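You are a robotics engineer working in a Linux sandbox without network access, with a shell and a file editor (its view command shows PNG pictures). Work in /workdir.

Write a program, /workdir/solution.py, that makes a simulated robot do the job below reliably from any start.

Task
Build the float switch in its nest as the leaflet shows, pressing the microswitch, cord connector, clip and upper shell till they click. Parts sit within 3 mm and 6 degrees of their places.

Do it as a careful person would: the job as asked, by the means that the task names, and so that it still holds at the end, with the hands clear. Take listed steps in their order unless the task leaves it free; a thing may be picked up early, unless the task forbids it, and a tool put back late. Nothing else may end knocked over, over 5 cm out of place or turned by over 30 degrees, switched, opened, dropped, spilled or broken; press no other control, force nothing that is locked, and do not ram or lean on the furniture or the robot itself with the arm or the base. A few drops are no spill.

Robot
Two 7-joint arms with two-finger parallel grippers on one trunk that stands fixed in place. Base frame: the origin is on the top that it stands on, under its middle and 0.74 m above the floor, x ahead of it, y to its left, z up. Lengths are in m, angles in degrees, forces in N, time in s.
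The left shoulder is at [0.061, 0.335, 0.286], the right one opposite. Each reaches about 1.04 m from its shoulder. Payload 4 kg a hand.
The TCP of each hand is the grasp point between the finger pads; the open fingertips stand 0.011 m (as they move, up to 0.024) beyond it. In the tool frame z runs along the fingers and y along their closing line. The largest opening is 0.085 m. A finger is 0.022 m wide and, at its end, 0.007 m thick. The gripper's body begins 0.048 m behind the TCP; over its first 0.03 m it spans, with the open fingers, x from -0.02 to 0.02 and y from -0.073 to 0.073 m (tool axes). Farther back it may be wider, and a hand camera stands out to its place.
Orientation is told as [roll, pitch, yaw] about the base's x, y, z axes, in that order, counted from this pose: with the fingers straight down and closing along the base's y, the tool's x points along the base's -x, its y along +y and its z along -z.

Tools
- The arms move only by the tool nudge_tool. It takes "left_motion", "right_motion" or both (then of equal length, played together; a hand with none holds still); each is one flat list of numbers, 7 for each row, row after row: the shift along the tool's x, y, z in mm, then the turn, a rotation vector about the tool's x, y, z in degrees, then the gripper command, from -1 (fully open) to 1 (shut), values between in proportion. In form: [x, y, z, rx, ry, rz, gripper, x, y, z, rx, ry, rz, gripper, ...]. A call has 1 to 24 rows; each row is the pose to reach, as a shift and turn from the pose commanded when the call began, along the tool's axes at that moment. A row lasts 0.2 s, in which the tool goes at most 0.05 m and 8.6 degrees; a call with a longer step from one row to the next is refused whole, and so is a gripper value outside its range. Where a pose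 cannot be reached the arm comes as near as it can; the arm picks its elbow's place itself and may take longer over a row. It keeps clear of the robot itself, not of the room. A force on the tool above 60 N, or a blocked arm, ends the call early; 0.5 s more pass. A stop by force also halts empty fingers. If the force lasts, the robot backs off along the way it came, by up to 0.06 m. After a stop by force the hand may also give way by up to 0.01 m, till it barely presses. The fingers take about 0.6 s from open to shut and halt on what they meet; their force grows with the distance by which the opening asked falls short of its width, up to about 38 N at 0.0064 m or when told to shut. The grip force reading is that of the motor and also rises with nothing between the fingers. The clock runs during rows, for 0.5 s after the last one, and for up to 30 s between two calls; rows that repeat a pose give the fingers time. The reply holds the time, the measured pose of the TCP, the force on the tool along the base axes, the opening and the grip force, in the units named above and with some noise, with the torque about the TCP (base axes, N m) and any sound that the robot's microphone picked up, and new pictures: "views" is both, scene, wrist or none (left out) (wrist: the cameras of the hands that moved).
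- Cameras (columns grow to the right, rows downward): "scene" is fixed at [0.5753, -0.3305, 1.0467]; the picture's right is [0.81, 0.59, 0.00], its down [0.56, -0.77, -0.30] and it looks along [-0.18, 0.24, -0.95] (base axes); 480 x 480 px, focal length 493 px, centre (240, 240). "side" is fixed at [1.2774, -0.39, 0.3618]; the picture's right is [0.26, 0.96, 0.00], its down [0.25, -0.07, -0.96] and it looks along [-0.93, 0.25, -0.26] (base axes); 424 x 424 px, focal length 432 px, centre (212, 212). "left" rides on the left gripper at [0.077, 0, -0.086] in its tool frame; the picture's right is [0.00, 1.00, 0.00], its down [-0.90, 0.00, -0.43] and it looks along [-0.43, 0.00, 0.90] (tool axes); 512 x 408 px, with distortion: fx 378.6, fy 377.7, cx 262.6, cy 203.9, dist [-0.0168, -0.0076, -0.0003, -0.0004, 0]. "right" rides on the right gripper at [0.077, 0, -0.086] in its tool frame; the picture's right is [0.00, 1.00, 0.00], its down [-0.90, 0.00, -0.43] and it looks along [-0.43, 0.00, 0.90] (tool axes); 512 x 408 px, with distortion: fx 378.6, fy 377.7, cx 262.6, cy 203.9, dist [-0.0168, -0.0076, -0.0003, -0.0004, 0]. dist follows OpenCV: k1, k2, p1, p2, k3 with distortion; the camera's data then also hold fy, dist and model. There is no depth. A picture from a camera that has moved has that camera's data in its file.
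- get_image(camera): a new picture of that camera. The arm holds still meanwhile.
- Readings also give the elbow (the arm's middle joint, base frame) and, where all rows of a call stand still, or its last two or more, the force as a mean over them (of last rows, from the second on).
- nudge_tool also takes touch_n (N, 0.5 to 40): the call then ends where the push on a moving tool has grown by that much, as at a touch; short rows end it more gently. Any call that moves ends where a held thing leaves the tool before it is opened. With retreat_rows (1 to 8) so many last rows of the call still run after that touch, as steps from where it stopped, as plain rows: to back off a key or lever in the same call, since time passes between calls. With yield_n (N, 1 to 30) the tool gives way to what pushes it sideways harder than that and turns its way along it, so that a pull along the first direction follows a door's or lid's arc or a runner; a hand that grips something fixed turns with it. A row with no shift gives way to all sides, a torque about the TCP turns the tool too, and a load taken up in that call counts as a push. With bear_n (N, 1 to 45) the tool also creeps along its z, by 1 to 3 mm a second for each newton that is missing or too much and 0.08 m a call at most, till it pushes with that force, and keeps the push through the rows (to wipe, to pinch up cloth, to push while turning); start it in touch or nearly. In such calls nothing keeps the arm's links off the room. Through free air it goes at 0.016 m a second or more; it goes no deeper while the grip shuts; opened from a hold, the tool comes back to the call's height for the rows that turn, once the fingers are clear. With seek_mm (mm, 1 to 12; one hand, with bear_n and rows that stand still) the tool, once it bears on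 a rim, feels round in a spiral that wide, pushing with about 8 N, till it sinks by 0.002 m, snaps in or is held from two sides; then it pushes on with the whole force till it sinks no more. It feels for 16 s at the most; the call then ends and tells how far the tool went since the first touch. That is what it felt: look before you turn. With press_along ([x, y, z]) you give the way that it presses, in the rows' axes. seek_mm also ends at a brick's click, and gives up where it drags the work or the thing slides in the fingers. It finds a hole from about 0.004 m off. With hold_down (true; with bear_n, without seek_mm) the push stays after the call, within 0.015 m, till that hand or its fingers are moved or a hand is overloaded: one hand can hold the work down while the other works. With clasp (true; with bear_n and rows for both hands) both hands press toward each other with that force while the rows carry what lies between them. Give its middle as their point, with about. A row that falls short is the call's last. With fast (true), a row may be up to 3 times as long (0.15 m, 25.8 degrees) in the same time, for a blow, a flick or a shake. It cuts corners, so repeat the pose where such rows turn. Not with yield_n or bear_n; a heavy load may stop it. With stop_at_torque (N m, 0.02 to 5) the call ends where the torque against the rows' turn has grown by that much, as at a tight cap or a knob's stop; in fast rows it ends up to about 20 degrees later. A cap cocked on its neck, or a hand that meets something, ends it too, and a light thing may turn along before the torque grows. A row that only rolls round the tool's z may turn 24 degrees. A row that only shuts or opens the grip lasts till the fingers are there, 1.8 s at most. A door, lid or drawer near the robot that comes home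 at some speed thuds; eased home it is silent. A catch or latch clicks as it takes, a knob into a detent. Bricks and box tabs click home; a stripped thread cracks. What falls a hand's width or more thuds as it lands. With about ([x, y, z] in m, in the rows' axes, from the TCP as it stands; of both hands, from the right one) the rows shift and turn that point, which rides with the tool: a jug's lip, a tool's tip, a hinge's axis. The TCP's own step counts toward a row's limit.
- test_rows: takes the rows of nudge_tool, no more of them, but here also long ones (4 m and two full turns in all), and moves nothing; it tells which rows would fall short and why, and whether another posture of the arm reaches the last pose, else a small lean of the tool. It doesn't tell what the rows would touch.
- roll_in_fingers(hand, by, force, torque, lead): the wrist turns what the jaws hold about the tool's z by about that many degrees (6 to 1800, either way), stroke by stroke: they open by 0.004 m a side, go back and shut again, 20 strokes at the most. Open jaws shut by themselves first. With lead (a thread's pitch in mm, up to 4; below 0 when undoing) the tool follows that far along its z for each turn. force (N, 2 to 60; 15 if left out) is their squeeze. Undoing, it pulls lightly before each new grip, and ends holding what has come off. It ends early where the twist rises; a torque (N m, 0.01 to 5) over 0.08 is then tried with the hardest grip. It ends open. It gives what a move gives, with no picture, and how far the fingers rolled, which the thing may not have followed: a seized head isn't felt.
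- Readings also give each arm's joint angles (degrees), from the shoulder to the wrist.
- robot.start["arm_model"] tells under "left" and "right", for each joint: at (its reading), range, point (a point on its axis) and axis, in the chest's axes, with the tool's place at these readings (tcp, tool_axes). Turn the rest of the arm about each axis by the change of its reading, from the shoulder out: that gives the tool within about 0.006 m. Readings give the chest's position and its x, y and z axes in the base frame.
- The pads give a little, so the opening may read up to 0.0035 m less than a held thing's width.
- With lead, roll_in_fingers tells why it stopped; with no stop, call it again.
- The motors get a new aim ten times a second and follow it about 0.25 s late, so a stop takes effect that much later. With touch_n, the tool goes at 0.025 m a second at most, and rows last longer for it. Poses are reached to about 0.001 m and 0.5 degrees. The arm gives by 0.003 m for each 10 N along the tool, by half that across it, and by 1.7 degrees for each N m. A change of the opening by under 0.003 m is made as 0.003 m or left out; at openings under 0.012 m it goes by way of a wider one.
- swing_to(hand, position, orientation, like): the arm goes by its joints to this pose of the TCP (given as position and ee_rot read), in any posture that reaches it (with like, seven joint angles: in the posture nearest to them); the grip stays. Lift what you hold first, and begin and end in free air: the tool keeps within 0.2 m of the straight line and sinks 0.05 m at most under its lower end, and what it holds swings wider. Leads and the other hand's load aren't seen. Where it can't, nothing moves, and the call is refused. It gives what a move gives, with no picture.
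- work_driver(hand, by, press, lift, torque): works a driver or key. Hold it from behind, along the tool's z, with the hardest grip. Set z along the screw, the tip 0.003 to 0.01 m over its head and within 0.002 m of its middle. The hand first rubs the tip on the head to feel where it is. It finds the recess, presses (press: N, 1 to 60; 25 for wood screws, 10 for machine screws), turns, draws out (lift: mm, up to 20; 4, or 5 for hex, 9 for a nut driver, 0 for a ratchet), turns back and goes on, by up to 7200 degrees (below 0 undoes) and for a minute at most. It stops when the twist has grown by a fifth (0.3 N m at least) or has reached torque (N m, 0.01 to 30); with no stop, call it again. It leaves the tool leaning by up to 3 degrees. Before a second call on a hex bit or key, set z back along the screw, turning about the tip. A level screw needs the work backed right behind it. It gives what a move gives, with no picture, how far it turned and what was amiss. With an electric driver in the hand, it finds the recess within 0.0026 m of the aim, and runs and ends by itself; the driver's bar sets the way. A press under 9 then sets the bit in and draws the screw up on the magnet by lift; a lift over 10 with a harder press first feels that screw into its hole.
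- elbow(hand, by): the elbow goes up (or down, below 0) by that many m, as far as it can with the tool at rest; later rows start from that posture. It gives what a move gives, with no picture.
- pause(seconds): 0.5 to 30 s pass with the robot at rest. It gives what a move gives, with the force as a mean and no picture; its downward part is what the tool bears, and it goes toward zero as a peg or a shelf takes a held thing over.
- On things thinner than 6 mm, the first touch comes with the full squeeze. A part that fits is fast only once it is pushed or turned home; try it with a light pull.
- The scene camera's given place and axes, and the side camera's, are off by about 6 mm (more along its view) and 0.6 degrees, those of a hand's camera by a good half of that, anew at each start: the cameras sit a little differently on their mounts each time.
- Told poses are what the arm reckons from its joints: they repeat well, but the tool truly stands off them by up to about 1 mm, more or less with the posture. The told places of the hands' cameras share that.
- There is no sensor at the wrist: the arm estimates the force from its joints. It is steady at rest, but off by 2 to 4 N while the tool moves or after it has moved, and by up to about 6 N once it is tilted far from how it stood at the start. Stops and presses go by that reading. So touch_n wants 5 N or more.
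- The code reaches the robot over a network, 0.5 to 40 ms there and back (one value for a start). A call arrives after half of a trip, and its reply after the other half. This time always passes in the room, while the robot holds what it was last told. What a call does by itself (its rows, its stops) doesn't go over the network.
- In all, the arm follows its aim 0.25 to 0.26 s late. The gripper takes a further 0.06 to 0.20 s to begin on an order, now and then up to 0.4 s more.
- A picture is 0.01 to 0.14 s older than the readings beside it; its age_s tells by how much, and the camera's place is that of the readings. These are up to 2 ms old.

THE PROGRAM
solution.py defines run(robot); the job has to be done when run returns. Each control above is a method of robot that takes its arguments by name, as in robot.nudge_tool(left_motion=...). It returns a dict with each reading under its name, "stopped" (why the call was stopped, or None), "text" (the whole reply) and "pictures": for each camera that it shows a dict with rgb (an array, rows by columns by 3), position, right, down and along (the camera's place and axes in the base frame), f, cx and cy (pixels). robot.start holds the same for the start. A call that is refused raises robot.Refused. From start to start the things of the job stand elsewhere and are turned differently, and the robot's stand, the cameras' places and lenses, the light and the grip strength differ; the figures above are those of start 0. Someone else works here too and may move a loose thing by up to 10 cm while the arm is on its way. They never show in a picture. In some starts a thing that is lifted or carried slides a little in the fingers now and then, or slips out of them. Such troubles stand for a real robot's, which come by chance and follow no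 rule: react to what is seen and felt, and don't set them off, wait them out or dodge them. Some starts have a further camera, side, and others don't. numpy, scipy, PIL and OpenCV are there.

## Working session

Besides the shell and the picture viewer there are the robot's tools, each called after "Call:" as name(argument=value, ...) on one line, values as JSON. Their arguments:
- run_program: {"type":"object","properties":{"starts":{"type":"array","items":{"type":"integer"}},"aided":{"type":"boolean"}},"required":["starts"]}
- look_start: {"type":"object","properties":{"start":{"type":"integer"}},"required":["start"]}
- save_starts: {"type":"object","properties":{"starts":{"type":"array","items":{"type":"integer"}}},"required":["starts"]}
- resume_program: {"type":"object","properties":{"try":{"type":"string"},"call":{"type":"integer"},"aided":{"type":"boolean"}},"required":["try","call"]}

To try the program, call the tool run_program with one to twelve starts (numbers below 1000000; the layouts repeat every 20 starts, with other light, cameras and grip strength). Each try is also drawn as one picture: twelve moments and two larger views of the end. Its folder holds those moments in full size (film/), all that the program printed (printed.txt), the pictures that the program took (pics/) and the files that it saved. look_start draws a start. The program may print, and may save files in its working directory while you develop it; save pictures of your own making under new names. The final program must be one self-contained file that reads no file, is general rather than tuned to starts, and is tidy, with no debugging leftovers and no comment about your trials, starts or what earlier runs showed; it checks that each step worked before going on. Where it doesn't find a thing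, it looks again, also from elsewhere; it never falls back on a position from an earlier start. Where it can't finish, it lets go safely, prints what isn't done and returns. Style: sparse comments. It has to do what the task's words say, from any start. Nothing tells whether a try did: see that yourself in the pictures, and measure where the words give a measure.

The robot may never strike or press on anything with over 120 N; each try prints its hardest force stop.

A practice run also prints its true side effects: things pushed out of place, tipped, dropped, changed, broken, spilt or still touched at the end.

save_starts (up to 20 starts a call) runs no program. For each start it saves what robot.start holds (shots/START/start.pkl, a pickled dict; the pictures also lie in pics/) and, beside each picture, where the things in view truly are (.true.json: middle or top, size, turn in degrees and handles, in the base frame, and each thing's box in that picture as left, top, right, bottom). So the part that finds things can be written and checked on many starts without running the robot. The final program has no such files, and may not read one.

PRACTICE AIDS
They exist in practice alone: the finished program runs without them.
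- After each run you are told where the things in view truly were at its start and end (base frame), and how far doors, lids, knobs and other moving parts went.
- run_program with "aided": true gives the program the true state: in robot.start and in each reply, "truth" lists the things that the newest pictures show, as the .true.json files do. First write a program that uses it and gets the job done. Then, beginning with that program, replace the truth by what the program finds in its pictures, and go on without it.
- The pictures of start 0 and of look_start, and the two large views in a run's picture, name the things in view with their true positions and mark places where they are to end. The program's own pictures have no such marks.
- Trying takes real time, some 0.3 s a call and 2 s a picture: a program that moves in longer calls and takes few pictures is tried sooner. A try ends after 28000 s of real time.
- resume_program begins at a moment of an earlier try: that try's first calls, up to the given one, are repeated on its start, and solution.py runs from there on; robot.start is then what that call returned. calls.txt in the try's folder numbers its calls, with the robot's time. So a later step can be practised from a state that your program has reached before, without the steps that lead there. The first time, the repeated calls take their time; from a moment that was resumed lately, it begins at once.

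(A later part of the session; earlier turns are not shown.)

Call:
run_program(starts=[157,159])

```text
start 157: the program ran to its end; ended at 998 s after 519 calls; force stops 0; side effects: none; picture: runs/063_start157/film.png
truly, at the start (base frame, m): lower shell middle [0.237, -0.215, 0.009], turned -153.0 degrees; ball cage middle [0.228, -0.037, 0.008], turned 174.0 degrees; striker middle [0.246, 0.037, 0.01], turned 39.0 degrees; steel ball middle [0.603, -0.134, 0.01], turned -58.0 degrees; microswitch middle [0.188, 0.02, 0.005], turned 32.0 degrees; cord connector middle [0.335, -0.267, 0.008], turned -166.0 degrees; cage clip middle [0.464, -0.175, 0.008], turned -143.0 degrees; upper shell middle [0.488, 0.031, 0.014], turned -61.0 degrees; leaflet middle [0.425, 0.257, 0.133], turned -8.0 degrees
truly, at the end (base frame, m): lower shell middle [0.402, -0.1, 0.017], turned 1.0 degrees; ball cage middle [0.386, -0.1, 0.02], turned 1.0 degrees; striker middle [0.408, -0.1, 0.025], turned 2.0 degrees; steel ball middle [0.644, -0.036, 0.01], turned -47.0 degrees; microswitch middle [0.425, -0.1, 0.023], turned 1.0 degrees; cord connector middle [0.46, -0.099, 0.022], turned 1.0 degrees; cage clip middle [0.464, -0.175, 0.008], turned -143.0 degrees; upper shell middle [0.488, 0.031, 0.014], turned -61.0 degrees
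Trouble: the ball cage slipped out of the fingers
Trouble: the ball cage is not as it was seen
Trouble: the ball cage is not as it was seen
Trouble: the fingers did not close on the steel ball
Trouble: the fingers did not close on the steel ball
Trouble: the fingers did not close on the steel ball
Trouble: the fingers did not close on the steel ball
Trouble: the fingers did not close on the steel ball
Trouble: the fingers did not close on the steel ball
Trouble: the fingers did not close on the steel ball
Trouble: the fingers did not close on the steel ball
Trouble: the steel ball slipped out of the fingers
Trouble: the fingers did not close on the steel ball
Trouble: the fingers did not close on the steel ball
Trouble: the fingers did not close on the steel ball
Trouble: the fingers did not close on the steel ball
Trouble: the fingers did not close on the steel ball
Not done: steel ball, clip, upper shell
END sim time 998.0 calls 517 real 725

start 159: the program ran to its end; ended at 430 s after 274 calls; force stops 0; side effects: none; picture: runs/063_start159/film.png
truly, at the start (base frame, m): lower shell middle [0.384, -0.19, 0.009], turned -65.0 degrees; ball cage middle [0.294, -0.211, 0.008], turned -40.0 degrees; striker middle [0.474, -0.254, 0.01], turned -18.0 degrees; steel ball middle [0.57, 0.016, 0.01], turned -27.0 degrees; microswitch middle [0.554, 0.079, 0.005], turned -58.0 degrees; cord connector middle [0.608, -0.203, 0.008], turned 94.0 degrees; cage clip middle [0.23, -0.009, 0.008], turned 26.0 degrees; upper shell middle [0.662, -0.059, 0.014], turned 115.0 degrees; leaflet middle [0.558, 0.25, 0.133], turned 11.0 degrees
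truly, at the end (base frame, m): lower shell middle [0.502, -0.1, 0.017], turned 1.0 degrees; ball cage middle [0.484, -0.1, 0.02], turned 1.0 degrees; striker middle [0.506, -0.1, 0.025], turned 1.0 degrees; steel ball middle [0.482, -0.1, 0.024], turned -66.0 degrees; microswitch middle [0.524, -0.1, 0.023], turned 1.0 degrees; cord connector middle [0.56, -0.099, 0.022], turned 0.0 degrees; cage clip middle [0.484, -0.1, 0.032], turned 1.0 degrees; upper shell middle [0.502, -0.1, 0.032], turned 1.0 degrees
The float switch is built.
END sim time 429.5 calls 274 real 332
```

```bash
cd /workdir && grep -E "^(mount|nest \(|=====|grasp|gripped|track|TROUBLE|down|press touch|astray [a-z]* )" runs/063_start157/notes.txt | cut -c1-170 | head -120
```

```text
nest (394.0 -88.8 0.0 | 0.0 0.0 -2.0) 0.846
mount left [ 1.2218  0.2265 -4.1877] [ 0.0492 -0.2626 -0.2453] 0.752
mount left [ 1.2241  0.2459 -3.9119] [ 0.0485 -0.2573 -0.2395] 0.772
mount left [ 1.3543  0.1243 -4.3867] [ 0.0436 -0.3186 -0.2431] 0.765
mount left [ 1.2942  0.3634 -3.9107] [ 0.1215 -0.297  -0.2777] 0.773
nest (402.1 -99.3 0.8 | 0.0 -0.0 0.1) 0.735 [0.73, 0.3]
===== lower shell 22.7 15
grasp (0, 0) True left width 0.052 lie None
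track (236.8 -215.2 0.5 | 0.0 0.0 -153.0) 0.764
track (237.1 -215.2 0.4 | 0.0 0.1 -153.0) 0.714
gripped (237.1 -215.3 0.4 | 0.3 0.1 -153.3) 0.643 width 0.052 in hand (0.2 -0.1 0.4 | 0.3 0.0 -0.3)
down (0.1 0.4 0.3 | 0.1 0.0 0.3) [-0.6  0.1  4.5] proud 0.289
===== microswitch 69.8 37
grasp (0, 0) True right width 0.028 lie None
mount right [ 2.0752 -1.7705  3.1948] [0.0629 0.2138 0.0914] 0.73
mount right [ 2.1598 -2.1061  2.3321] [-0.0088  0.1935  0.1233] 0.756
mount right [ 2.1308 -2.0175  2.7827] [0.0026 0.1976 0.0939] 0.763
mount right [ 2.1662 -2.2924  2.2342] [-0.0365  0.1918  0.1079] 0.752
track (190.9 18.4 -0.2 | 0.0 -0.0 31.4) 0.736
track (191.0 18.7 -0.6 | -0.0 0.0 31.6) 0.659
gripped (191.2 18.9 -0.6 | -0.0 0.1 31.1) 0.567 width 0.028 in hand (0.1 0.0 0.1 | 0.2 0.3 -0.5)
down (0.0 0.3 9.0 | -0.0 0.2 0.2) [-0.8 -0.3  1. ] proud 9.049
down (0.3 0.1 9.2 | -0.0 0.2 0.2) [-0.8 -0.1  1.6] proud 9.278
down (0.0 0.1 3.2 | -0.0 0.2 0.2) [-0.6  0.3  1.1] proud 3.223
press touch (0.1 -0.0 -0.4 | 0.0 -0.2 -0.3) [-1.   0.4  1.6]
===== cord connector 138.5 90
grasp (0, 0) True left width 0.016 lie None
track (336.0 -266.3 0.1 | -0.0 -0.0 -165.9) 0.628
track (335.5 -266.3 0.1 | 0.0 -0.0 -166.2) 0.603
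gripped (335.7 -266.2 0.2 | 0.1 -0.1 -165.7) 0.663 width 0.016 in hand (-0.3 0.0 0.1 | 0.1 -0.1 0.2)
down (-0.4 -0.2 0.6 | -0.2 -0.0 -0.1) [0.4 0.2 1.2] proud 0.592
press touch (-0.2 0.1 0.3 | -0.4 0.0 0.0) [-0.4  0.   7. ]
===== ball cage 192.9 123
grasp (0, 0) True left width 0.027 lie None
track (229.0 -36.9 0.9 | -0.0 -0.0 173.9) 0.674
track (229.2 -36.8 0.9 | -0.0 -0.0 173.8) 0.664
gripped (228.9 -36.9 0.9 | 0.0 0.0 173.8) 0.639 width 0.027 in hand (0.1 0.0 0.3 | 0.1 -0.3 0.1)
TROUBLE Trouble('the ball cage slipped out of the fingers') 211.4 136
===== ball cage 211.4 136
astray ball cage score 17.265 share 0.73 [300.  -42.3   8.4] yaw -179.264 lean 179.989 
astray took 3.818 views 139 141
grasp (42, 0) False right width 0.046 lie 90.021
track (300.2 -43.7 14.5 | 178.9 0.3 -179.0) 0.657
TROUBLE Trouble('the ball cage is not as it was seen') 234.7 146
===== ball cage 234.7 146
astray ball cage score 16.137 share 0.69 [299.9 -45.5   5.8] yaw -179.22 lean 179.985 
astray took 5.227 views 148 150
grasp (48, 0) False right width 0.046 lie 90.012
track (299.9 -45.0 13.9 | -179.1 0.0 -178.5) 0.754
track (300.0 -45.5 12.8 | 179.4 0.1 -179.3) 0.847
gripped (300.2 -45.2 12.7 | 179.2 0.1 -179.4) 0.836 width 0.046 in hand (0.0 -0.2 -0.1 | -0.3 0.0 0.2)
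===== ball cage 284.4 166
astray ball cage score 10.641 share 0.456 [325.9  10.   13. ] yaw -89.754 lean 89.973 
astray took 16.663 views 170 172
grasp (36, 0) False right width 0.046 lie 0.0
track (321.3 9.7 12.7 | -90.9 -0.2 -89.9) 0.457
TROUBLE Trouble('the ball cage is not as it was seen') 318.0 177
===== ball cage 318.0 177
astray ball cage score 12.077 share 0.472 [327.9  10.1  12.7] yaw 89.983 lean 90.031 
astray took 16.98 views 179 181
grasp (48, 0) False right width 0.046 lie 0.0
track (318.6 9.4 12.3 | 90.3 -0.1 90.2) 0.676
track (318.4 9.3 10.8 | 89.9 -0.0 90.3) 0.615
gripped (318.0 9.0 10.7 | 89.8 0.1 90.2) 0.545 width 0.046 in hand (-0.2 -0.8 -0.3 | -0.4 0.1 -0.1)
===== ball cage 387.5 199
astray ball cage score 16.919 share 0.707 [350.6  10.    6.2] yaw 90.156 lean 179.99 
astray took 4.797 views 203 205
grasp (48, 0) False right width 0.046 lie 90.021
track (350.9 9.7 14.3 | -178.0 -0.0 89.9) 0.894
track (350.3 10.0 12.5 | -179.7 -0.0 90.1) 0.839
gripped (349.8 10.2 12.5 | -179.9 0.0 90.2) 0.756 width 0.046 in hand (-0.1 -0.6 0.3 | -0.2 0.2 0.1)
===== ball cage 442.9 223
astray ball cage score 13.333 share 0.537 [374.3   9.8  12.1] yaw 90.593 lean 90.014 
astray took 5.308 views 227 229
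grasp (42, 0) False right width 0.046 lie 0.0
track (382.2 8.3 10.7 | -89.9 0.3 90.2) 0.654
track (382.5 8.3 10.6 | -90.2 0.3 90.0) 0.627
gripped (382.0 8.5 10.7 | -90.4 0.3 90.4) 0.727 width 0.046 in hand (-0.1 -0.3 0.1 | -0.3 -0.2 0.2)
===== ball cage 499.3 246
astray ball cage score 21.181 share 0.691 [398.8  11.7   8.5] yaw -89.812 lean 0.033 
astray took 6.013 views 249 251
grasp (0, 0) True left width 0.027 lie None
track (398.5 11.6 0.8 | -0.0 -0.0 -89.9) 0.719
track (398.6 11.6 0.8 | -0.0 -0.0 -89.9) 0.652
gripped (398.4 11.6 0.8 | -0.1 -0.0 -89.8) 0.585 width 0.027 in hand (0.2 -0.1 -0.2 | -0.2 -0.0 -0.2)
down (0.6 -0.4 -0.0 | -0.1 -0.0 -0.2) [-0.1  0.5  3.6] proud -0.009
===== striker 552.9 272
grasp (0, 0) True left width 0.018 lie None
track (246.1 37.5 -0.1 | 0.0 0.0 39.2) 0.822
track (246.1 37.4 -0.2 | 0.0 0.0 38.8) 0.76
gripped (246.1 37.4 -0.2 | -0.0 0.1 38.2) 0.76 width 0.018 in hand (-0.2 0.1 -0.1 | -0.0 0.3 -0.4)
down (0.1 -0.1 -0.7 | -0.0 0.2 0.3) [-0.6  1.1  2.1] proud -0.652
===== steel ball 581.5 294
grasp (0, 0) True right width 0.019 lie None
track (602.7 -138.4 -0.0 | 0.0 0.0 120.3) 0.346
track (602.7 -139.1 -0.0 | 0.0 0.0 120.0) 0.299
TROUBLE Trouble('the fingers did not close on the steel ball') 601.2 305
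===== steel ball 601.2 305
astray steel ball score 2.59 share 0.287 [ 618.  -131.5    9.3] yaw -6.606 lean 0.001 
astray took 0.513 views 307 309
grasp (0, 0) True right width 0.019 lie None
track (618.0 -127.3 -0.2 | -0.0 -0.0 40.2) 0.47
track (618.3 -126.7 -0.2 | -0.0 -0.0 42.0) 0.419
TROUBLE Trouble('the fingers did not close on the steel ball') 621.1 318
===== steel ball 621.1 318
astray steel ball score 3.434 share 0.348 [ 630.3 -136.     9.5] yaw 4.395 lean 0.0 
astray took 0.436 views 320 322
grasp (0, 0) True right width 0.019 lie None
track (630.1 -138.5 -0.1 | 0.0 0.0 161.2) 0.415
track (630.5 -138.8 -0.1 | -0.0 0.0 158.9) 0.29
TROUBLE Trouble('the fingers did not close on the steel ball') 642.0 331
===== steel ball 642.0 331
astray steel ball score 3.443 share 0.348 [ 639.  -120.7    9.4] yaw 5.614 lean 0.003 
astray took 0.47 views 333 335
grasp (0, 0) True right width 0.019 lie None
track (636.3 -118.0 -0.1 | -0.0 0.0 100.6) 0.467
track (636.3 -117.3 -0.2 | 0.0 -0.0 98.8) 0.284
TROUBLE Trouble('the fingers did not close on the steel ball') 663.3 344
===== steel ball 663.3 344
astray steel ball score 3.651 share 0.364 [ 655.4 -114.2    9.4] yaw -5.182 lean 0.001 
```

```bash
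cd /workdir && ls && ls src && wc -l src/*.py && cat src/40_arm.py
```

```text
pics
runs
shots
solution.py
src
src_009
src_014
src_020
src_022
src_025
src_030
src_036
src_037
src_038
src_039
src_040
src_041
src_042
src_043
src_046
src_056
start0
tools
view
10_head.py
20_mesh.py
25_parts.py
30_view.py
35_chart.py
40_arm.py
50_cell.py
60_build.py
   82 src/10_head.py
  143 src/20_mesh.py
  170 src/25_parts.py
  288 src/30_view.py
   96 src/35_chart.py
  345 src/40_arm.py
  396 src/50_cell.py
  393 src/60_build.py
 1913 total
# ---------------------------------------------------------------- arms

def hand_spheres(opening):
    """Spheres (x, y, z, radius in the tool frame) that cover the gripper and its cameras."""
    half = opening / 2
    rows = [(0, 0, -0.125, 0.045), (0, 0, -0.08, 0.043), (0.077, 0, -0.092, 0.028), (0.05, 0, -0.12, 0.025),
            (0.05, 0.025, -0.165, 0.032), (0.05, -0.025, -0.165, 0.032), (-0.05, 0, -0.11, 0.028)]
    for s in (-1, 1):
        rows += [(0, s * (half + 0.005), 0.005, 0.013), (0, s * (half + 0.012), -0.02, 0.017),
                 (0, s * (half * 0.5 + 0.033), -0.055, 0.022)]
    return np.array(rows)


HAND_POINTS = np.vstack([sphere[:3] + sphere[3] * unit(np.array(list(itertools.product((-1, 0, 1), repeat=3))))
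                         for sphere in hand_spheres(0)[:7]])
MAST = np.array([(0, 0, 0.03, 0.06), (0.055, 0, 0.09, 0.04), (-0.08, 0, 0.1, 0.05)]
                + [(-0.005 - 0.2 * z, 0, z, 0.035) for z in np.arange(0.1, 0.7, 0.04)])
HEAD = np.array([(-0.1, 0, 0.72, 0.11)])
MARGIN = 0.008


def gap(a, b):
    """Least distance between two sets of spheres."""
    return (np.linalg.norm(a[:, None, :3] - b[None, :, :3], axis=2) - a[:, None, 3] - b[None, :, 3]).min()


class Chain:
    """Kinematics of one arm in the base frame."""

    def __init__(self, start, side):
        m = start['arm_model'][side]
        chest = frame(np.array(start['chest axes'], float).T, start['chest position'])
        self.mirror = 1 if side == 'right' else -1
        self.at = np.array(m['at'], float)
        self.low, self.high = np.array(m['range'], float).T
        self.point = apply(chest, m['point'])
        self.axis = unit(np.array(m['axis'], float) @ chest[:3, :3].T)
        self.tool = chest @ frame(Rotation.from_matrix(np.array(m['tool_axes']).T).as_matrix(), m['tcp'])
        self.K = np.array([np.cross(np.eye(3), a) for a in self.axis])
        self.K2 = self.K @ self.K
        self.foot = self.point[0, :2]

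    def forward(self, q):
        a = np.radians(q - self.at)[:, None, None]
        steps = np.eye(3) + np.sin(a) * self.K + (1 - np.cos(a)) * self.K2
        R, t = np.eye(3), np.zeros(3)
        pts, axes = np.empty((7, 3)), np.empty((7, 3))
        for i in range(7):
            pts[i], axes[i] = R @ self.point[i] + t, R @ self.axis[i]
            R = R @ steps[i]
            t = pts[i] - R @ self.point[i]
        return frame(R, t) @ self.tool, pts, axes

    def solve(self, T, swivel=0.0, seed=None):
        """Elbow-up joint angles for a tool pose, with the third joint at swivel; None if out of reach."""
        wrist = T[:3, 3] - 0.3095 * T[:3, 2]
        out = wrist - [*self.foot, self.point[1, 2]]
        span = np.linalg.norm(out)
        if not 0.247 < span < 0.728:
            return None
        if seed is None:
            j1 = self.mirror * math.degrees(math.atan2(out[1], out[0]))
            j4 = 180 - math.degrees(math.acos((0.2758 - span ** 2) / 0.2645))
            j2 = math.degrees(math.acos(out[2] / span) - math.acos((0.0783 + span ** 2) / (0.8416 * span)))
            j7 = wrap(self.mirror * heading(T) - j1)
            seed = [j1, j2, 0, j4, 0, 180 - j2 - j4, j7]
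        q = np.array(seed, float)
        free = np.arange(7) != 2
        for _ in range(60):
            q[2] += np.clip(swivel - q[2], -10, 10)
            now, pts, axes = self.forward(q)
            e = np.r_[T[:3, 3] - now[:3, 3], 0.3 * np.radians(rotvec(T @ inv(now)))]
            if np.linalg.norm(e) < 1e-4 and q[2] == swivel:
                q[6] = wrap(q[6])
                return q if self.within(q) else None
            J = np.vstack([np.cross(axes, now[:3, 3] - pts).T, 0.3 * axes.T])[:, free]
            dq = J.T @ np.linalg.solve(J @ J.T + 2e-5 * np.eye(6), e)
            q[free] += np.degrees(dq * min(1, 0.3 / np.abs(dq).max()))
        return None

    def within(self, q):
        """Whether a posture keeps off the joints' limits and off a straight wrist, where the elbow swings about."""
        margin = np.array([5, 5, 5, 1, 5, 3, 8])
        return bool(np.all(q > self.low + margin) and np.all(q < self.high - margin) and q[5] > 15)

    def spheres(self, q, opening=0.085):
        """Spheres over the base, the links and the hand, and the tool's pose."""
        T, pts, _ = self.forward(q)
        base = np.array([(*self.foot, z, 0.055) for z in np.arange(0.03, 0.32, 0.045)])
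        links = [np.c_[np.linspace(pts[a], pts[b], n)[1:], np.full(n - 1, r)]
                 for a, b, n, r in ((1, 3, 9, 0.058), (3, 5, 8, 0.053), (5, 6, 5, 0.046))]
        hand = hand_spheres(opening)
        hand[:, :3] = apply(T, hand[:, :3])
        return base, np.vstack(links), hand, T


class Arm:
    """One arm: its readings, its camera, straight moves of the tool and planned swings."""

    def __init__(self, cell, side):
        self.cell, self.side = cell, side
        self.chain = Chain(cell.robot.start, side)
        self.command, self.load = -1.0, None
        self.mount, self.calibrated = np.eye(4), False
        self.offset, self.stray, self.gaps = np.zeros(3), np.eye(4), []
        self.aim = self.pose
        self.register(cell.robot.start['pictures'][side])

    def read(self, key):
        return np.array(self.cell.last[f'{self.side}_{key}'], float)

    @property
    def pose(self):
        return shift(*self.read('position') - self.offset) @ turn(*self.read('ee_rot')) @ DOWN

    @property
    def joints(self):
        return self.read('joint angles')

    @property
    def width(self):
        return float(self.read('width'))

    @property
    def other(self):
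        return next(a for a in self.cell.arms if a is not self)

    def register(self, picture):
        """Splits what the told TCP and the told camera disagree by into an offset in the room and one on the hand."""
        tool = told_pose(picture) @ inv(CAMERA)
        self.gaps.append(np.c_[np.eye(3), tool[:3, :3], self.read('position') - tool[:3, 3]])
        # While the hand points down, the two can't be told apart in height; the one in the room is small.
        height = np.clip(np.array(self.gaps)[:, 2, 6].mean(), -0.0003, 0.0012)
        prior = np.diag([0.15, 0.15, 10, 0.3, 0.3, 0.1]) @ np.c_[np.eye(6), [0, 0, height, 0, 0, 0]]
        rows = np.vstack([prior, *self.gaps])
        offset, on_hand = np.split(np.linalg.lstsq(rows[:, :6], rows[:, 6], rcond=None)[0], 2)
        self.aim = shift(*self.offset - offset) @ self.aim
        self.offset, self.stray = offset, inv(CAMERA) @ shift(*on_hand) @ CAMERA

    def look(self):
        picture = self.cell.robot.get_image(camera=self.side)['pictures'][self.side]
        self.register(picture)
        return View(picture, self)

    def calibrate(self):
        """Finds how the camera sits on the hand from its pictures of the finger pads."""
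        found = []
        for width in (0.07, 0.055, 0.04, 0.025, 0.06, 0.045, 0.03):
            self.open(width)
            view, pads = self.look(), pad_model(self.width)
            view.fingers = view.fingers[:0]
            hits = matches(view, pads, [view.tool @ shift(z=z * MM) for z in range(-27, 28, 3)], 0.016, level=False)
            T, share = best_of(fit([view], pads, T, (5, 5, 5, 0.35, 0.35, 0.35), view.tool,
                                   spreads=(4, 3, 2, 1.3, 1, 0.8, 0.8)) for _, T in ranked(hits)[:3])
            mount = inv(CAMERA) @ inv(T) @ view.pose
            note('mount', self.side, mount[:3, 3] / MM, rotvec(mount), share)  # dbg
            if share > 0.45:
                found.append(np.r_[mount[:3, 3], np.radians(rotvec(mount))])
            if len(found) == 4:
                self.mount, self.calibrated = twist(np.median(found, axis=0)), True
                return
        raise Trouble(f'the {self.side} camera does not show its fingers')

    def check(self):
        stopped = self.cell.last['stopped']
        halted = stopped and 'as was asked' not in stopped
        if halted:
            self.aim = self.pose
        if self.load and self.width < max(self.load.width - 0.005, 0.002):
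            part, self.load = self.load.part, None
            part.lose(apply(self.pose, (0, 0, 0.02)))
            raise Trouble(f'the {part.name} slipped out of the fingers')
        if halted:
            raise Trouble(stopped)

    def arrive(self):
        """In free air the commanded pose, which rows count from, is near the measured one."""
        off = inv(self.aim) @ self.pose
        if np.linalg.norm(off[:3, 3]) > 0.0018 or np.linalg.norm(rotvec(off)) > 0.9:
            note('NOTE resync', pose_text(off))  # dbg
            self.aim = self.pose

    def rows(self, poses, **options):
        """Plays poses of the tool; tells whether it ran to the end rather than stopping at a touch."""
        steps = [inv(self.aim) @ T for T in poses]
        flat = [float(v) for D in steps for v in (*D[:3, 3] / MM, *rotvec(D), self.command)]
        stopped = self.cell.call('nudge_tool', **{f'{self.side}_motion': flat}, **options)['stopped']
        passed = [self.aim] + self.through(poses, 0.0001) if stopped else poses[-1:]
        here = self.pose[:3, 3]
        self.aim = min(passed, key=lambda T: np.linalg.norm(T[:3, 3] - here))
        self.check()
        return not stopped

    def through(self, poses, pace):
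        """Poses at most a pace apart that lead from the commanded one through some others."""
        steps = []
        for a, b in zip([self.aim, *poses], poses):
            D = inv(a) @ b
            v = np.r_[D[:3, 3], np.radians(rotvec(D))]
            n = max(1, math.ceil(np.linalg.norm(v[:3]) / pace), math.ceil(np.linalg.norm(v[3:]) / 0.1))
            steps += [a @ twist(v * i / n) for i in range(1, n + 1)]
        return steps

    def play(self, poses, pace, **options):
        steps = self.through(poses, pace) + [poses[-1]]
        return all(self.rows(steps[i:i + 24], **options) for i in range(0, len(steps), 24))

    def rise(self, by, pace=0.02):
        self.play([shift(z=by) @ self.aim], pace)
        self.arrive()

    def rise_clear(self):
        """Takes the fingers and what they hold above everything on the bench."""
        pts = [finger_points(self.width)]
        if self.load:
            pts.append(apply(self.load.pose, self.load.part.model.vertices))
        short = self.cell.headroom() - apply(self.pose, np.vstack(pts))[:, 2].min()
        if short > 0.004:
            self.rise(short)

    def approach(self, T):
        """Goes to a pose through what should be free air."""
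        if not self.play([T], 0.005, touch_n=9):
            raise Trouble(f'the {self.side} hand met something on its way')
        self.arrive()

    def feel(self, *poses):
        """Goes slowly through some poses and stops at a touch; tells whether it got to the end."""
        return self.play(poses, 0.001, touch_n=7)

    def open(self, width):
        self.command, self.load = float(np.clip(1 - width / 0.0425, -1, 1)), None
        self.rows([self.aim] * 2)

    def clearance(self, q, opening=0.085, others=None):
        """Least distance of the arm in a posture from the room, the mast and the other arm."""
        base, links, hand, _ = self.chain.spheres(q, opening)
        body = np.vstack([links, hand])
        others = self.other.joints if others is None else others
        fixed = np.vstack([MAST, HEAD, *self.other.chain.spheres(others)[:3]])
        return min(gap(body, fixed), gap(hand, base), self.cell.room_gap(body))

    def path_clear(self, a, b, floor, opening, need):
        n = max(2, int(np.abs(b - a)[:6].max() / 3), int(abs(b[6] - a[6]) / 12))
        for q in np.linspace(a, b, n + 1)[1:]:
            if self.chain.forward(q)[0][2, 3] < floor or self.clearance(q, opening) < need:
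                return False
        return True

    def level_path(self, a, b):
        """Postures between two others that keep the tool's height as on a straight line."""
        za, zb = (self.chain.forward(q)[0][2, 3] for q in (a, b))
        mid = (a + b) / 2
        T = self.chain.forward(mid)[0]
        sag = T[2, 3] - (za + zb) / 2
        if abs(sag) < 0.006 + 0.15 * abs(za - zb) or max(abs(a[2]), abs(b[2])) > 50:
            return [b]
        q = self.chain.solve(shift(z=-sag) @ T, mid[2], mid)
        return [b] if q is None else self.level_path(a, q) + self.level_path(q, b)

    def route(self, goal, opening):
        start = self.joints
        ends = [self.chain.forward(q)[0] for q in (start, goal)]
        floor = min(T[2, 3] for T in ends) - 0.012
        need = min(0.012, self.clearance(start, opening) - 0.003, self.clearance(goal, opening) - 0.003)

        def through(vias):
            path = [start]
            for q in [*vias, goal]:
                path += self.level_path(path[-1], q)
            ok = all(self.path_clear(a, b, floor, opening, need) for a, b in zip(path, path[1:]))
            return path[1:] if ok else None

        path = through([])
        if path:
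            return path
        rng = np.random.default_rng(0)
        for trial in range(400):
            spread = 0.04 + trial * 0.0008
            vias = []
            for share in ([rng.uniform(0.2, 0.8)] if trial % 3 == 0 else [rng.uniform(0, 0.3), rng.uniform(0.7, 1)]):
                q = start + share * (goal - start)
                p = self.chain.forward(q)[0][:3, 3] + rng.normal(size=3) * spread * [1, 1, 0]
                p[2] = max(p[2], floor + 0.012) + max(0, rng.normal() * (spread - 0.06))
                via = self.chain.solve(shift(*p) @ DOWN @ turn(z=180), float(np.clip(q[2], -40, 40)))
                if via is None:
                    via = self.chain.solve(shift(*p) @ DOWN @ turn(z=90), float(np.clip(q[2], -40, 40)))
                if via is not None:
                    via[6] = (start[6] if share < 0.3 else goal[6]) if len(vias) or share < 0.3 else q[6]
                    vias.append(via)
            if vias and all(self.clearance(q, opening) > need for q in vias):
                path = through(vias)
                if path:
                    return path
        raise Trouble(f'no free way for the {self.side} arm')

    def swing(self, q, splits=2):
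        """Goes to a posture by the joints; where that is refused, in two halves."""
        T = self.chain.forward(q)[0]
        rpy = Rotation.from_matrix((T @ DOWN)[:3, :3]).as_euler('xyz', degrees=True)
        try:
            self.cell.call('swing_to', hand=self.side, position=(T[:3, 3] + self.offset).tolist(),
                           orientation=rpy.tolist(), like=q.tolist())
        except self.cell.robot.Refused:
            if not splits:
                raise
            self.swing((self.joints + q) / 2, splits - 1)
            return self.swing(q, splits - 1)
        self.aim = T
        self.arrive()
        self.check()

    def posture(self, poses, opening, margin, others):
        """Joint angles for the first pose, with an elbow that suits all of the poses, and a cost."""
        cost = None
        for swivel in (0, 20, -20, 40, -40):
            qs = []
            for T in poses:
                q = self.chain.solve(T, swivel, qs[-1] if qs else None)
                if q is None or (qs and abs(q[6] - qs[-1][6]) > 90):
                    break
                qs.append(q)
            else:
                room = min(self.clearance(q, opening, others) for q in qs)
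                if room > margin:
                    return qs[0], abs(swivel) / 40 + max(0, 0.04 - room) / 0.02
                cost = math.inf
        return None, cost

    def rests(self):
        """Folded postures that hold the hand high."""
        turns = (30, 60, 5) if self.side == 'left' else (-55, -20, 10)
        return [np.array([j1, -6, 0, 66, 0, 108, np.clip(self.joints[6], -150, 150)]) for j1 in turns]

    def go(self, goal):
        if np.abs(goal - self.joints).max() > 1.5:
            self.rise_clear()
            for q in self.route(goal, max(self.width, 0.03)):
                self.swing(q)

    def park(self):
        if self.pose[2, 3] < 0.5:
            self.go(next((q for q in self.rests() if self.clearance(q) > 0.02), self.rests()[0]))
```

```bash
cd /workdir && cat src/50_cell.py
```

```text
# ---------------------------------------------------------------- the bench and what is on it

NEST = Model(nest_solids())
BOLTS = Model([loft([level(circle(x, y, 5, 6), z) for z in (7, 12)]) for x in (-71, 81) for y in (-41, 41)])
SEAT = shift(z=0.008)
SHEET = Model([box(-215, 215, -3, 300, -1, 0)])
SHEET_SLOPE = 63.2
AHEAD = shift(0.35, -0.15)
LOOKOUTS = ((0, 0), (0.22, 0.08), (-0.22, 0.08), (0.2, -0.2), (-0.2, -0.2), (0, 0.1), (0, -0.15))


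def on_bench(pose):
    return lean(pose) < 1.5 and pose[2, 3] < 0.003


class Relief:
    """How high some triangles stand over each millimetre of the bench, with a margin round them."""
    CORNER, SIZE = np.array([-0.5, -1.0]), 1700

    def __init__(self, faces):
        heights, tops = np.zeros((self.SIZE, self.SIZE), np.float32), faces[..., 2].max(1)
        for k in np.argsort(tops):
            cv2.fillConvexPoly(heights, self.cells(faces[k]), float(tops[k]))
        self.heights = cv2.dilate(heights, cv2.getStructuringElement(cv2.MORPH_ELLIPSE, (5, 5)))

    def cells(self, pts):
        return np.clip(np.round((pts[:, :2] - self.CORNER) / MM), 0, self.SIZE - 1).astype(np.int32)

    def under(self, pts):
        column, row = self.cells(pts).T
        return self.heights[row, column]

    def room(self, pts):
        """The least height of some points over it."""
        return (pts[:, 2] - self.under(pts)).min()


class Cell:
    """The robot, and where the nest, the leaflet and the parts were last seen."""

    def __init__(self, robot):
        self.robot, self.last, self.clicks = robot, robot.start, 0
        self.arms = [Arm(self, 'right'), Arm(self, 'left')]
        self.parts, self.built = leaflet_parts(), []
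        self.nest = self.surveyed = self.leaflet = self.scene_fix = self.charts = None

    def call(self, name, **arguments):
        self.last = getattr(self.robot, name)(**arguments)
        trace(self, name, arguments)  # dbg
        self.clicks += sum(line.count('snap') + line.count('click')
                           for line in self.last['text'].splitlines() if line.startswith('heard'))
        return self.last

    def room_gap(self, spheres):
        """Least distance of spheres from the leaflet and the wall behind it."""
        z, radius = spheres[:, 2], spheres[:, 3]
        if self.leaflet is None:
            return (z - radius - 0.24).min()
        across, depth, _ = apply(inv(self.leaflet), spheres[:, :3]).T
        slope = math.radians(SHEET_SLOPE)
        sheet = np.max([z * math.cos(slope) - depth * math.sin(slope), z - 0.27, np.abs(across) - 0.22], axis=0)
        back = self.nest[:2, 1] * np.sign(self.nest[:2, 1] @ self.leaflet[:2, 1])
        wall = max(self.leaflet[:2, 3] @ back + 0.2, *(arm.chain.foot @ back + 0.11 for arm in self.arms))
        return (np.minimum(sheet, wall - spheres[:, :2] @ back) - radius).min()

    def relief(self, leave):
        """The nest and all parts but one."""
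        faces = [NEST.faces(self.nest), BOLTS.faces(self.nest)]
        for part in self.parts:
            if part is not leave and part.pose is not None:
                faces.append(part.model.faces(part.pose))
            elif part is not leave and part.spot is not None:
                drum = loft([level(circle(0, 0, 0.7 * part.radius / MM), z) for z in (0, part.model.high[2] / MM)])
                faces.append(Model([drum]).faces(shift(*part.spot)))
        return Relief(np.vstack(faces))

    def top(self):
        """The height of what is built."""
        return max([NEST.high[2]] + [part.pose[2, 3] + part.model.high[2] for part in self.built])

    def headroom(self):
        """The height at which the fingers and their load pass over everything."""
        return max(self.top(), 0.029) + 0.025 + 0.025 * any(part.astray for part in self.parts)

    def body(self, viewer=None):
        """Spheres over the robot, but for the arm that holds the camera."""
        spheres = [MAST]
        for arm in self.arms:
            spheres += arm.chain.spheres(arm.joints, arm.width)[:1 if arm is viewer else 3]
        return np.vstack(spheres)

    def covers(self, leave=None):
        """The faces of the nest and of what is built in it."""
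        return [NEST.faces(self.nest)] + [part.model.faces(part.pose) for part in self.built if part is not leave]

    def chart(self, view):
        fixed = [] if self.leaflet is None else [SHEET.faces(self.leaflet @ turn(x=SHEET_SLOPE)), *self.covers()]
        return Chart(view, self.body(view.arm) if view.body is None else view.body, fixed)

    def reach(self, arm, poses, opening, margin=MARGIN):
        """A posture for the first of some poses, its cost, and where the other arm is to rest."""
        other = arm.other
        rests = ([other.joints] if other.pose[2, 3] > 0.5 else []) + other.rests()
        for k, rest in enumerate(rests):
            if other.clearance(rest, others=arm.rests()[0]) > 0.01:
                q, cost = arm.posture(poses, opening, margin, rest)
                if q is not None:
                    return q, cost + 0.3 * k, rest
                if cost is None:
                    break
        return None, math.inf, None

    def bring(self, arm, q, rest):
        if np.abs(arm.other.joints - rest)[:6].max() > 2:
            if arm.other.clearance(rest) < 0.01:
                arm.park()
            arm.other.go(rest)
        arm.go(q)
        if not arm.calibrated:
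            arm.calibrate()

    def look_at(self, spot, height=0.07, after=None):
        """A picture of a place by the hand that gets there most easily; after a view, from another side."""
        options = []
        for arm in [after.arm] if after else self.arms:
            out = unit(np.r_[spot[:2] - arm.chain.foot, 0])
            for extra, back, tilt in ((0, 0, 0), (0, 0.04, 8), (0.03, 0.07, 20), (0.06, -0.06, -15), (0.08, 0.12, 32)):
                tip = shift(*spot * [1, 1, 0] - back * out + (height + extra) * UP)
                lean_out = twist(np.r_[0, 0, 0, math.radians(tilt) * np.cross(out, UP)])
                found = []
                for yaw in heading(arm.pose @ DOWN) + (np.arange(90, 271, 45) if after else np.arange(0, 360, 45)):
                    T = tip @ lean_out @ turn(z=yaw) @ DOWN @ shift(0.4 * (height - 0.07), 0, -0.02)
                    q, cost, rest = self.reach(arm, [T], 0.07)
                    if q is not None:
                        travel = np.abs(q - arm.joints).max() / 90 + 0.5 * (arm.other.pose[2, 3] < 0.5)
                        found.append((cost + travel + abs(tilt) / 4, arm, q, rest))
                options += found
                if found:
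                    break
        if not options:
            raise Trouble('no hand camera can get there')
        _, arm, q, rest = min(options, key=lambda option: option[0])
        self.bring(arm, q, rest)
        if arm.width < 0.02:
            arm.open(0.06)
        return arm.look()

    def overviews(self):
        """Pictures of the bench: the scene camera's, then a hand camera's from high over one place after another."""
        for arm in self.arms:
            arm.park()
        view = View(self.robot.get_image(camera='scene')['pictures']['scene'])
        view.told, view.body = self.scene_fix @ view.told, self.body()
        yield view
        for x, y in LOOKOUTS:
            try:
                view = self.look_at(apply(AHEAD if self.nest is None else self.nest, (x, y, 0)), 0.3)
            except Trouble:
                continue
            view.body = self.body(view.arm)
            yield view

    def survey(self):
        """Finds the nest, the leaflet and the parts."""
        for arm in self.arms:
            if arm.pose[2, 3] < 0.35:
                arm.rise(0.36 - arm.pose[2, 3], pace=0.03)
        self.nest = self.leaflet = None
        self.scene_fix, views, charts = np.eye(4), [], []
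        for view in self.overviews():
            views.append(view)
            charts.append(self.chart(view))
            if self.nest is None:
                rough, score = charts[-1].nest()
                note('nest', pose_text(rough), score)  # dbg
                if score < 0.62:
                    continue
                self.nest, by_scene = rough, view.arm is None
            leaflet, score, source = best_of((*chart.leaflet(self.nest), chart) for chart in charts)
            note('leaflet', pose_text(leaflet), score)  # dbg
            if score > 0.7 - 0.05 * len(views):
                self.leaflet = leaflet
                if self.measure_nest():
                    break
                self.nest = self.leaflet = None
        else:
            raise Trouble('the nest and the leaflet are not to be seen')
        if by_scene:
            self.scene_fix = shift(*(self.nest - rough)[:2, 3])
            views[0].told = self.scene_fix @ views[0].told
        if source is charts[0]:
            self.leaflet = self.scene_fix @ self.leaflet
        self.charts = [self.chart(view) for view in views]
        for part in self.parts:
            spots = sorted((spot for chart in self.charts for spot in chart.spots(part)), key=lambda spot: spot[0])
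            part.spot = next((spot for misfit, spot in spots if misfit < 2), None)
            note('spot', part.name, part.spot, [round(m, 1) for m, _ in spots[:3]])  # dbg

    def measure_nest(self):
        """Takes a close look at the nest; tells whether it is there."""
        view, found = self.look_at(self.nest[:3, 3], 0.1), []
        for way in (0, 180):
            _, T = ranked(matches(view, NEST, [self.nest @ turn(z=way + a) for a in range(-6, 7, 2)], 0.03))[0]
            found.append(refine(view, NEST, T, 0.015, (4, 4, 1, 0.1, 0.1, 2), yaws=range(-4, 5, 2)))
        self.nest, share = best_of(found)
        self.surveyed = self.nest
        note('nest', pose_text(self.nest), share, [round(s, 2) for _, s in found])  # dbg
        return share > 0.45

    def home(self, part):
        """Where a part belongs, going by the built part that it sits in."""
        shell, cage, home = self.parts[0], self.parts[3], self.nest @ SEAT @ part.place
        base = cage if part.name in ('striker', 'steel ball', 'clip') else shell
        return home if part is base else upright(base.pose @ inv(base.place) @ part.place, home[2, 3])

    def in_place(self, part, pose):
        """Whether a pose is a part's place, or just above it."""
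        off = min((inv(self.home(part)) @ pose @ turn(z=a) for a in part.turns), key=lambda T: abs(heading(T)))
        square = part.round or np.linalg.norm(rotvec(off)) < 4.5
        return square and np.linalg.norm(off[:2, 3]) < 0.0024 and -0.002 < off[2, 3] < 0.0035

    def sits(self, view, part):
        """Whether a picture shows a part in its place."""
        self.update(view)
        T, share = fit([view], part.model, self.home(part), (1.5, 1.5, 1.5, 2, 2, 2), others=self.covers(part))
        note('built', part.name, pose_text(inv(self.home(part)) @ T), share, truth_text(self, part))  # dbg
        return (share > (0.3 if part.round else 0.42) and self.in_place(part, T)
                and not backward(view, part, T, share, self.covers(part)))

    def look_into(self, part, after=None):
        return self.look_at(self.home(part)[:3, 3], self.top() + 0.04, after)

    def update(self, view):
        """Measures the nest again, and the shell and the cage, which have some play."""
        load = view.arm.load
        hand = [load.part.model.faces(view.tool @ load.pose)] if load else []
        sigma, others = (1.5, 1.5, 0.7, 0.05, 0.05, 0.5), self.covers()[1:] + hand
        near = fit([view], NEST, self.nest, sigma, others=others)
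        afresh = refine(view, NEST, self.surveyed, 0.006, sigma, others, yaws=(-1, 0, 1))
        nest, share = afresh if afresh[1] > near[1] + 0.03 else near
        text = 'nest moved %s %.2f' % (pose_text(inv(self.nest) @ nest), share)  # dbg
        moved = upright(nest, nest[2, 3]) @ inv(self.nest) if share > 0.45 else np.eye(4)
        self.nest = moved @ self.nest
        for part in self.built:
            part.pose = moved @ part.pose
        for k, part in enumerate(self.built):
            if part.name in ('lower shell', 'ball cage'):
                T, share = fit([view], part.model, part.pose, (0.7, 0.7, 0.1, 0.05, 0.05, 0.7),
                               others=self.covers(part) + hand, spreads=(2, 1.5, 1, 0.8))
                text += ' / %s %s %.2f' % (part.name, pose_text(inv(self.home(part)) @ T), share)  # dbg
                if share > 0.42:
                    moved = upright(T, part.pose[2, 3]) @ inv(part.pose)
                    for later in self.built[k:]:
                        later.pose = moved @ later.pose
        note(text)  # dbg

    def track(self, view, part, reach):
        """Measures a part again that should be where it was."""
        T, share = refine(view, part.model, part.pose, reach, FLAT if on_bench(part.pose) else (2, 2, 0.7, 1, 1, 3))
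        note('track', pose_text(T), share)  # dbg
        if share < 0.7 * part.least or backward(view, part, T, share):
            part.astray |= part.misses > 1
            raise Trouble(f'the {part.name} is not as it was seen')
        part.pose = frame(part.pose[:3, :3], T[:3, 3]) if part.round else T

    def recognise(self, view, chart, part, spot):
        """The pose of a part that stands on the bench within 2 cm of a spot, or None."""
        yaws = [0] if part.round else range(0, 360 // len(part.turns), 8)
        found = []
        for _, T in ranked(matches(view, part.model, [shift(*spot[:2]) @ turn(z=yaw) for yaw in yaws], 0.02)):
            if len(found) < 4 and all(abs(wrap(heading(T) - heading(tried))) > 20 for tried, _ in found):
                found.append(refine(view, part.model, T, 0.006, FLAT, yaws=(0, -4, 4)))
        T, share = best_of(found + [refine(view, part.model, best_of(found)[0] @ part.half_turn, 0.003, FLAT)])
        misfit = chart.mismatch(part, apply(T, part.model.middle))
        note('recognise', part.name, share, pose_text(T), 'colour', misfit)  # dbg
        if share < part.least or misfit > (25 if share > 0.65 else 9):
            return None
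        return shift(*T[:3, 3]) if part.round else T

    def places(self, part):
        """Where to look for a part: where it was, then wherever a fresh overview shows something like it."""
        if part.spot is not None:
            yield part.spot
        for limit in (2.5, 6):
            for view in self.overviews():
                yield from [spot for misfit, spot in self.chart(view).spots(part)[:3] if misfit < limit]
            part.astray = True
            yield self.nest[:3, 3]

    def find(self, part):
        """Measures where a part lies, and the parts that stand close by."""
        part.pose = None
        for spot in self.places(part):
            view = self.look_at(spot, 0.1 if part.astray else 0.07)
            chart = self.chart(view)
            if part.astray:
                poses = [self.recognise_astray(view, part)]
            else:
                poses = (self.recognise(view, chart, part, s) for s in [s for _, s in chart.spots(part)[:2]] + [spot])
            part.pose = next((T for T in poses if T is not None), None)
            if part.pose is not None:
                part.spot = apply(part.pose, part.model.middle) * [1, 1, 0]
                for other in self.parts:
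                    if other is not part and other not in self.built:
                        self.notice(view, chart, other, part)
                return
        part.steps += 3
        raise Trouble(f'the {part.name} is nowhere to be seen')

    def notice(self, view, chart, other, part):
        for misfit, spot in chart.spots(other)[:1]:
            if misfit < 3 and part.radius < np.linalg.norm(spot - part.spot) < part.radius + other.radius + 0.04:
                T = self.recognise(view, chart, other, spot)
                if T is not None and np.linalg.norm(T[:3, 3] - part.spot) > part.radius:
                    other.pose, other.spot = T, T[:3, 3]

    def guesses(self, view, chart, part, relief):
        """Ways in which a part may lie on the bench or the nest, going by one picture; the likeliest first."""
        over_nest = apply(self.nest, [(x * MM, y * MM, 0) for x in range(-75, 90, 40) for y in (-40, 0, 40)])
        over_nest[:, 2] = 0.7 * relief.under(over_nest)
        spots = [spot for _, spot in chart.spots(part)[:3]] + list(over_nest[view.inside(view.project(over_nest), 20)])
        hits = [hit for spot in spots
                for hit in matches(view, part.model, [shift(*spot) @ T for T in part.lies()], 0.025)]
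        note('guesses', part.name, [round(s, 2) for s, _ in ranked(hits)[:8]])  # dbg
        return part.distinct(ranked((score * self.vacancy(part, T), T) for score, T in hits if score > 1.5), 16, 25)

    def vacancy(self, part, T):
        """The trust in a pose of a part, which is less where another part was seen."""
        middle = apply(T, part.model.middle)
        taken = any(np.linalg.norm((middle - other.spot)[:2]) < other.radius + 0.004
                    for other in self.parts if other is not part and other.spot is not None)
        return 0.7 if taken else 1.0

    def misfit(self, view, bench, part, T):
        """How far a picture's colour is from a part's where that would show."""
        colour = surface_colour(view, part.model, T, self.covers()) - bench
        return part.mismatch(colour, in_nest=np.linalg.norm((T - self.nest)[:2, 3]) < 0.07)

    def judge(self, views, bench, part, T, trust):
        """A pose with its score and with the share of its edges that two views show, each times the trust in it."""
        score, share = agreement(views, part.model, T, self.covers())
        possible = self.misfit(views[0], bench, part, T) < 25 and apply(T, part.model.vertices)[:, 2].min() > -0.004
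        note('   judge', 'score', score, 'share', share, 'colour', self.misfit(views[0], bench, part, T), trust, (apply(T, part.model.middle) / MM).round(1), 'yaw', heading(T), 'lean', lean(T)) if VERBOSE else 0  # dbg
        trust *= self.vacancy(part, T) * possible
        return T, score * trust, share * trust

    def askew(self, view, part):
        """The pose in which a picture shows a part lying on its place, as a list of one or none."""
        middle = shift(*part.model.middle)
        poses = [self.home(part) @ middle @ shift(z=0.003) @ turn(*by) @ inv(middle)
                 for by in itertools.product([0] if part.round else range(-20, 21, 10), repeat=3)]
        hits = ranked(matches(view, part.model, poses, 0.006, self.covers()))[:4]
        T, share = best_of(settle([view], part, T, self.covers()) for _, T in hits)
        note('askew', pose_text(inv(self.home(part)) @ T), share)  # dbg
        return [T] if share > 0.5 else []

    def recognise_astray(self, view, part):
        """The pose of a part that may lie anyhow, from a picture and a second one from another side; or None."""
        chart, model, relief = self.chart(view), part.model, self.relief(part)
        landed = []
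        if self.misfit(view, chart.bench, part, self.home(part)) < 15:
            if self.sits(view, part) and self.sits(self.look_into(part, after=view), part):
                return self.home(part)
            landed = self.askew(view, part)
        known = [(NEST, self.nest)] + [(other.model, other.pose) for other in self.built]
        sifted = [sift(view, part, chart.bench, known)]
        guesses = landed + self.guesses(sifted[0], chart, part, relief)
        if not guesses:
            return None
        views, found = [view, self.look_at(apply(guesses[0], model.middle), 0.1, after=view)], [(None, 0, 0)]
        for T in guesses:
            ray = apply(T, model.middle) - view.pose[:3, 3]
            T = shift(*-ray * apply(T, model.vertices)[:, 2].min() / ray[2]) @ T
            if not relief.under(apply(T, [model.middle]))[0]:
                T, _ = refine(view, model, T, 0.003, FLAT, self.covers(), yaws=(0, -4, 4))
                T, _ = fit(views, model, T, FLAT, shift(*T[:3, 3]), self.covers())
                found.append(self.judge(views, chart.bench, part, T, 1.0))
        sifted.append(sift(views[1], part, chart.bench, known))
        tried = []
        for middle in (apply(T, model.middle) for T in guesses):
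            if best_of(found)[2] < 0.5 and len(tried) < 2 and all(np.linalg.norm(middle - p) > 0.02 for p in tried):
                tried.append(middle)
                for T in landed * (len(tried) == 1) + tumble(sifted, part, middle):
                    T, _ = settle(views, part, T, self.covers())
                    propped = relief.under(apply(T, model.vertices)).any()
                    found.append(self.judge(views, chart.bench, part, T, 0.9 if propped else 0.7))
        T, _, share = best_of(found)
        note('astray', part.name, 'score', _, 'share', share, *([] if T is None else [(apply(T, model.middle) / MM).round(1), 'yaw', heading(T), 'lean', lean(T)]), truth_world(part))  # dbg
        if share < 0.9 * part.least:
            return None
        if part.flip is None:
            return shift(*T[:3, 3]) if part.round else T
        note('print', [print_shows(v, S) for S in (T, T @ part.flip) for v in views])  # dbg
        return max((T, T @ part.flip),
                   key=lambda S: 0.02 * S[:3, 2] @ part.top + part.printed * sum(print_shows(v, S) for v in views))
```

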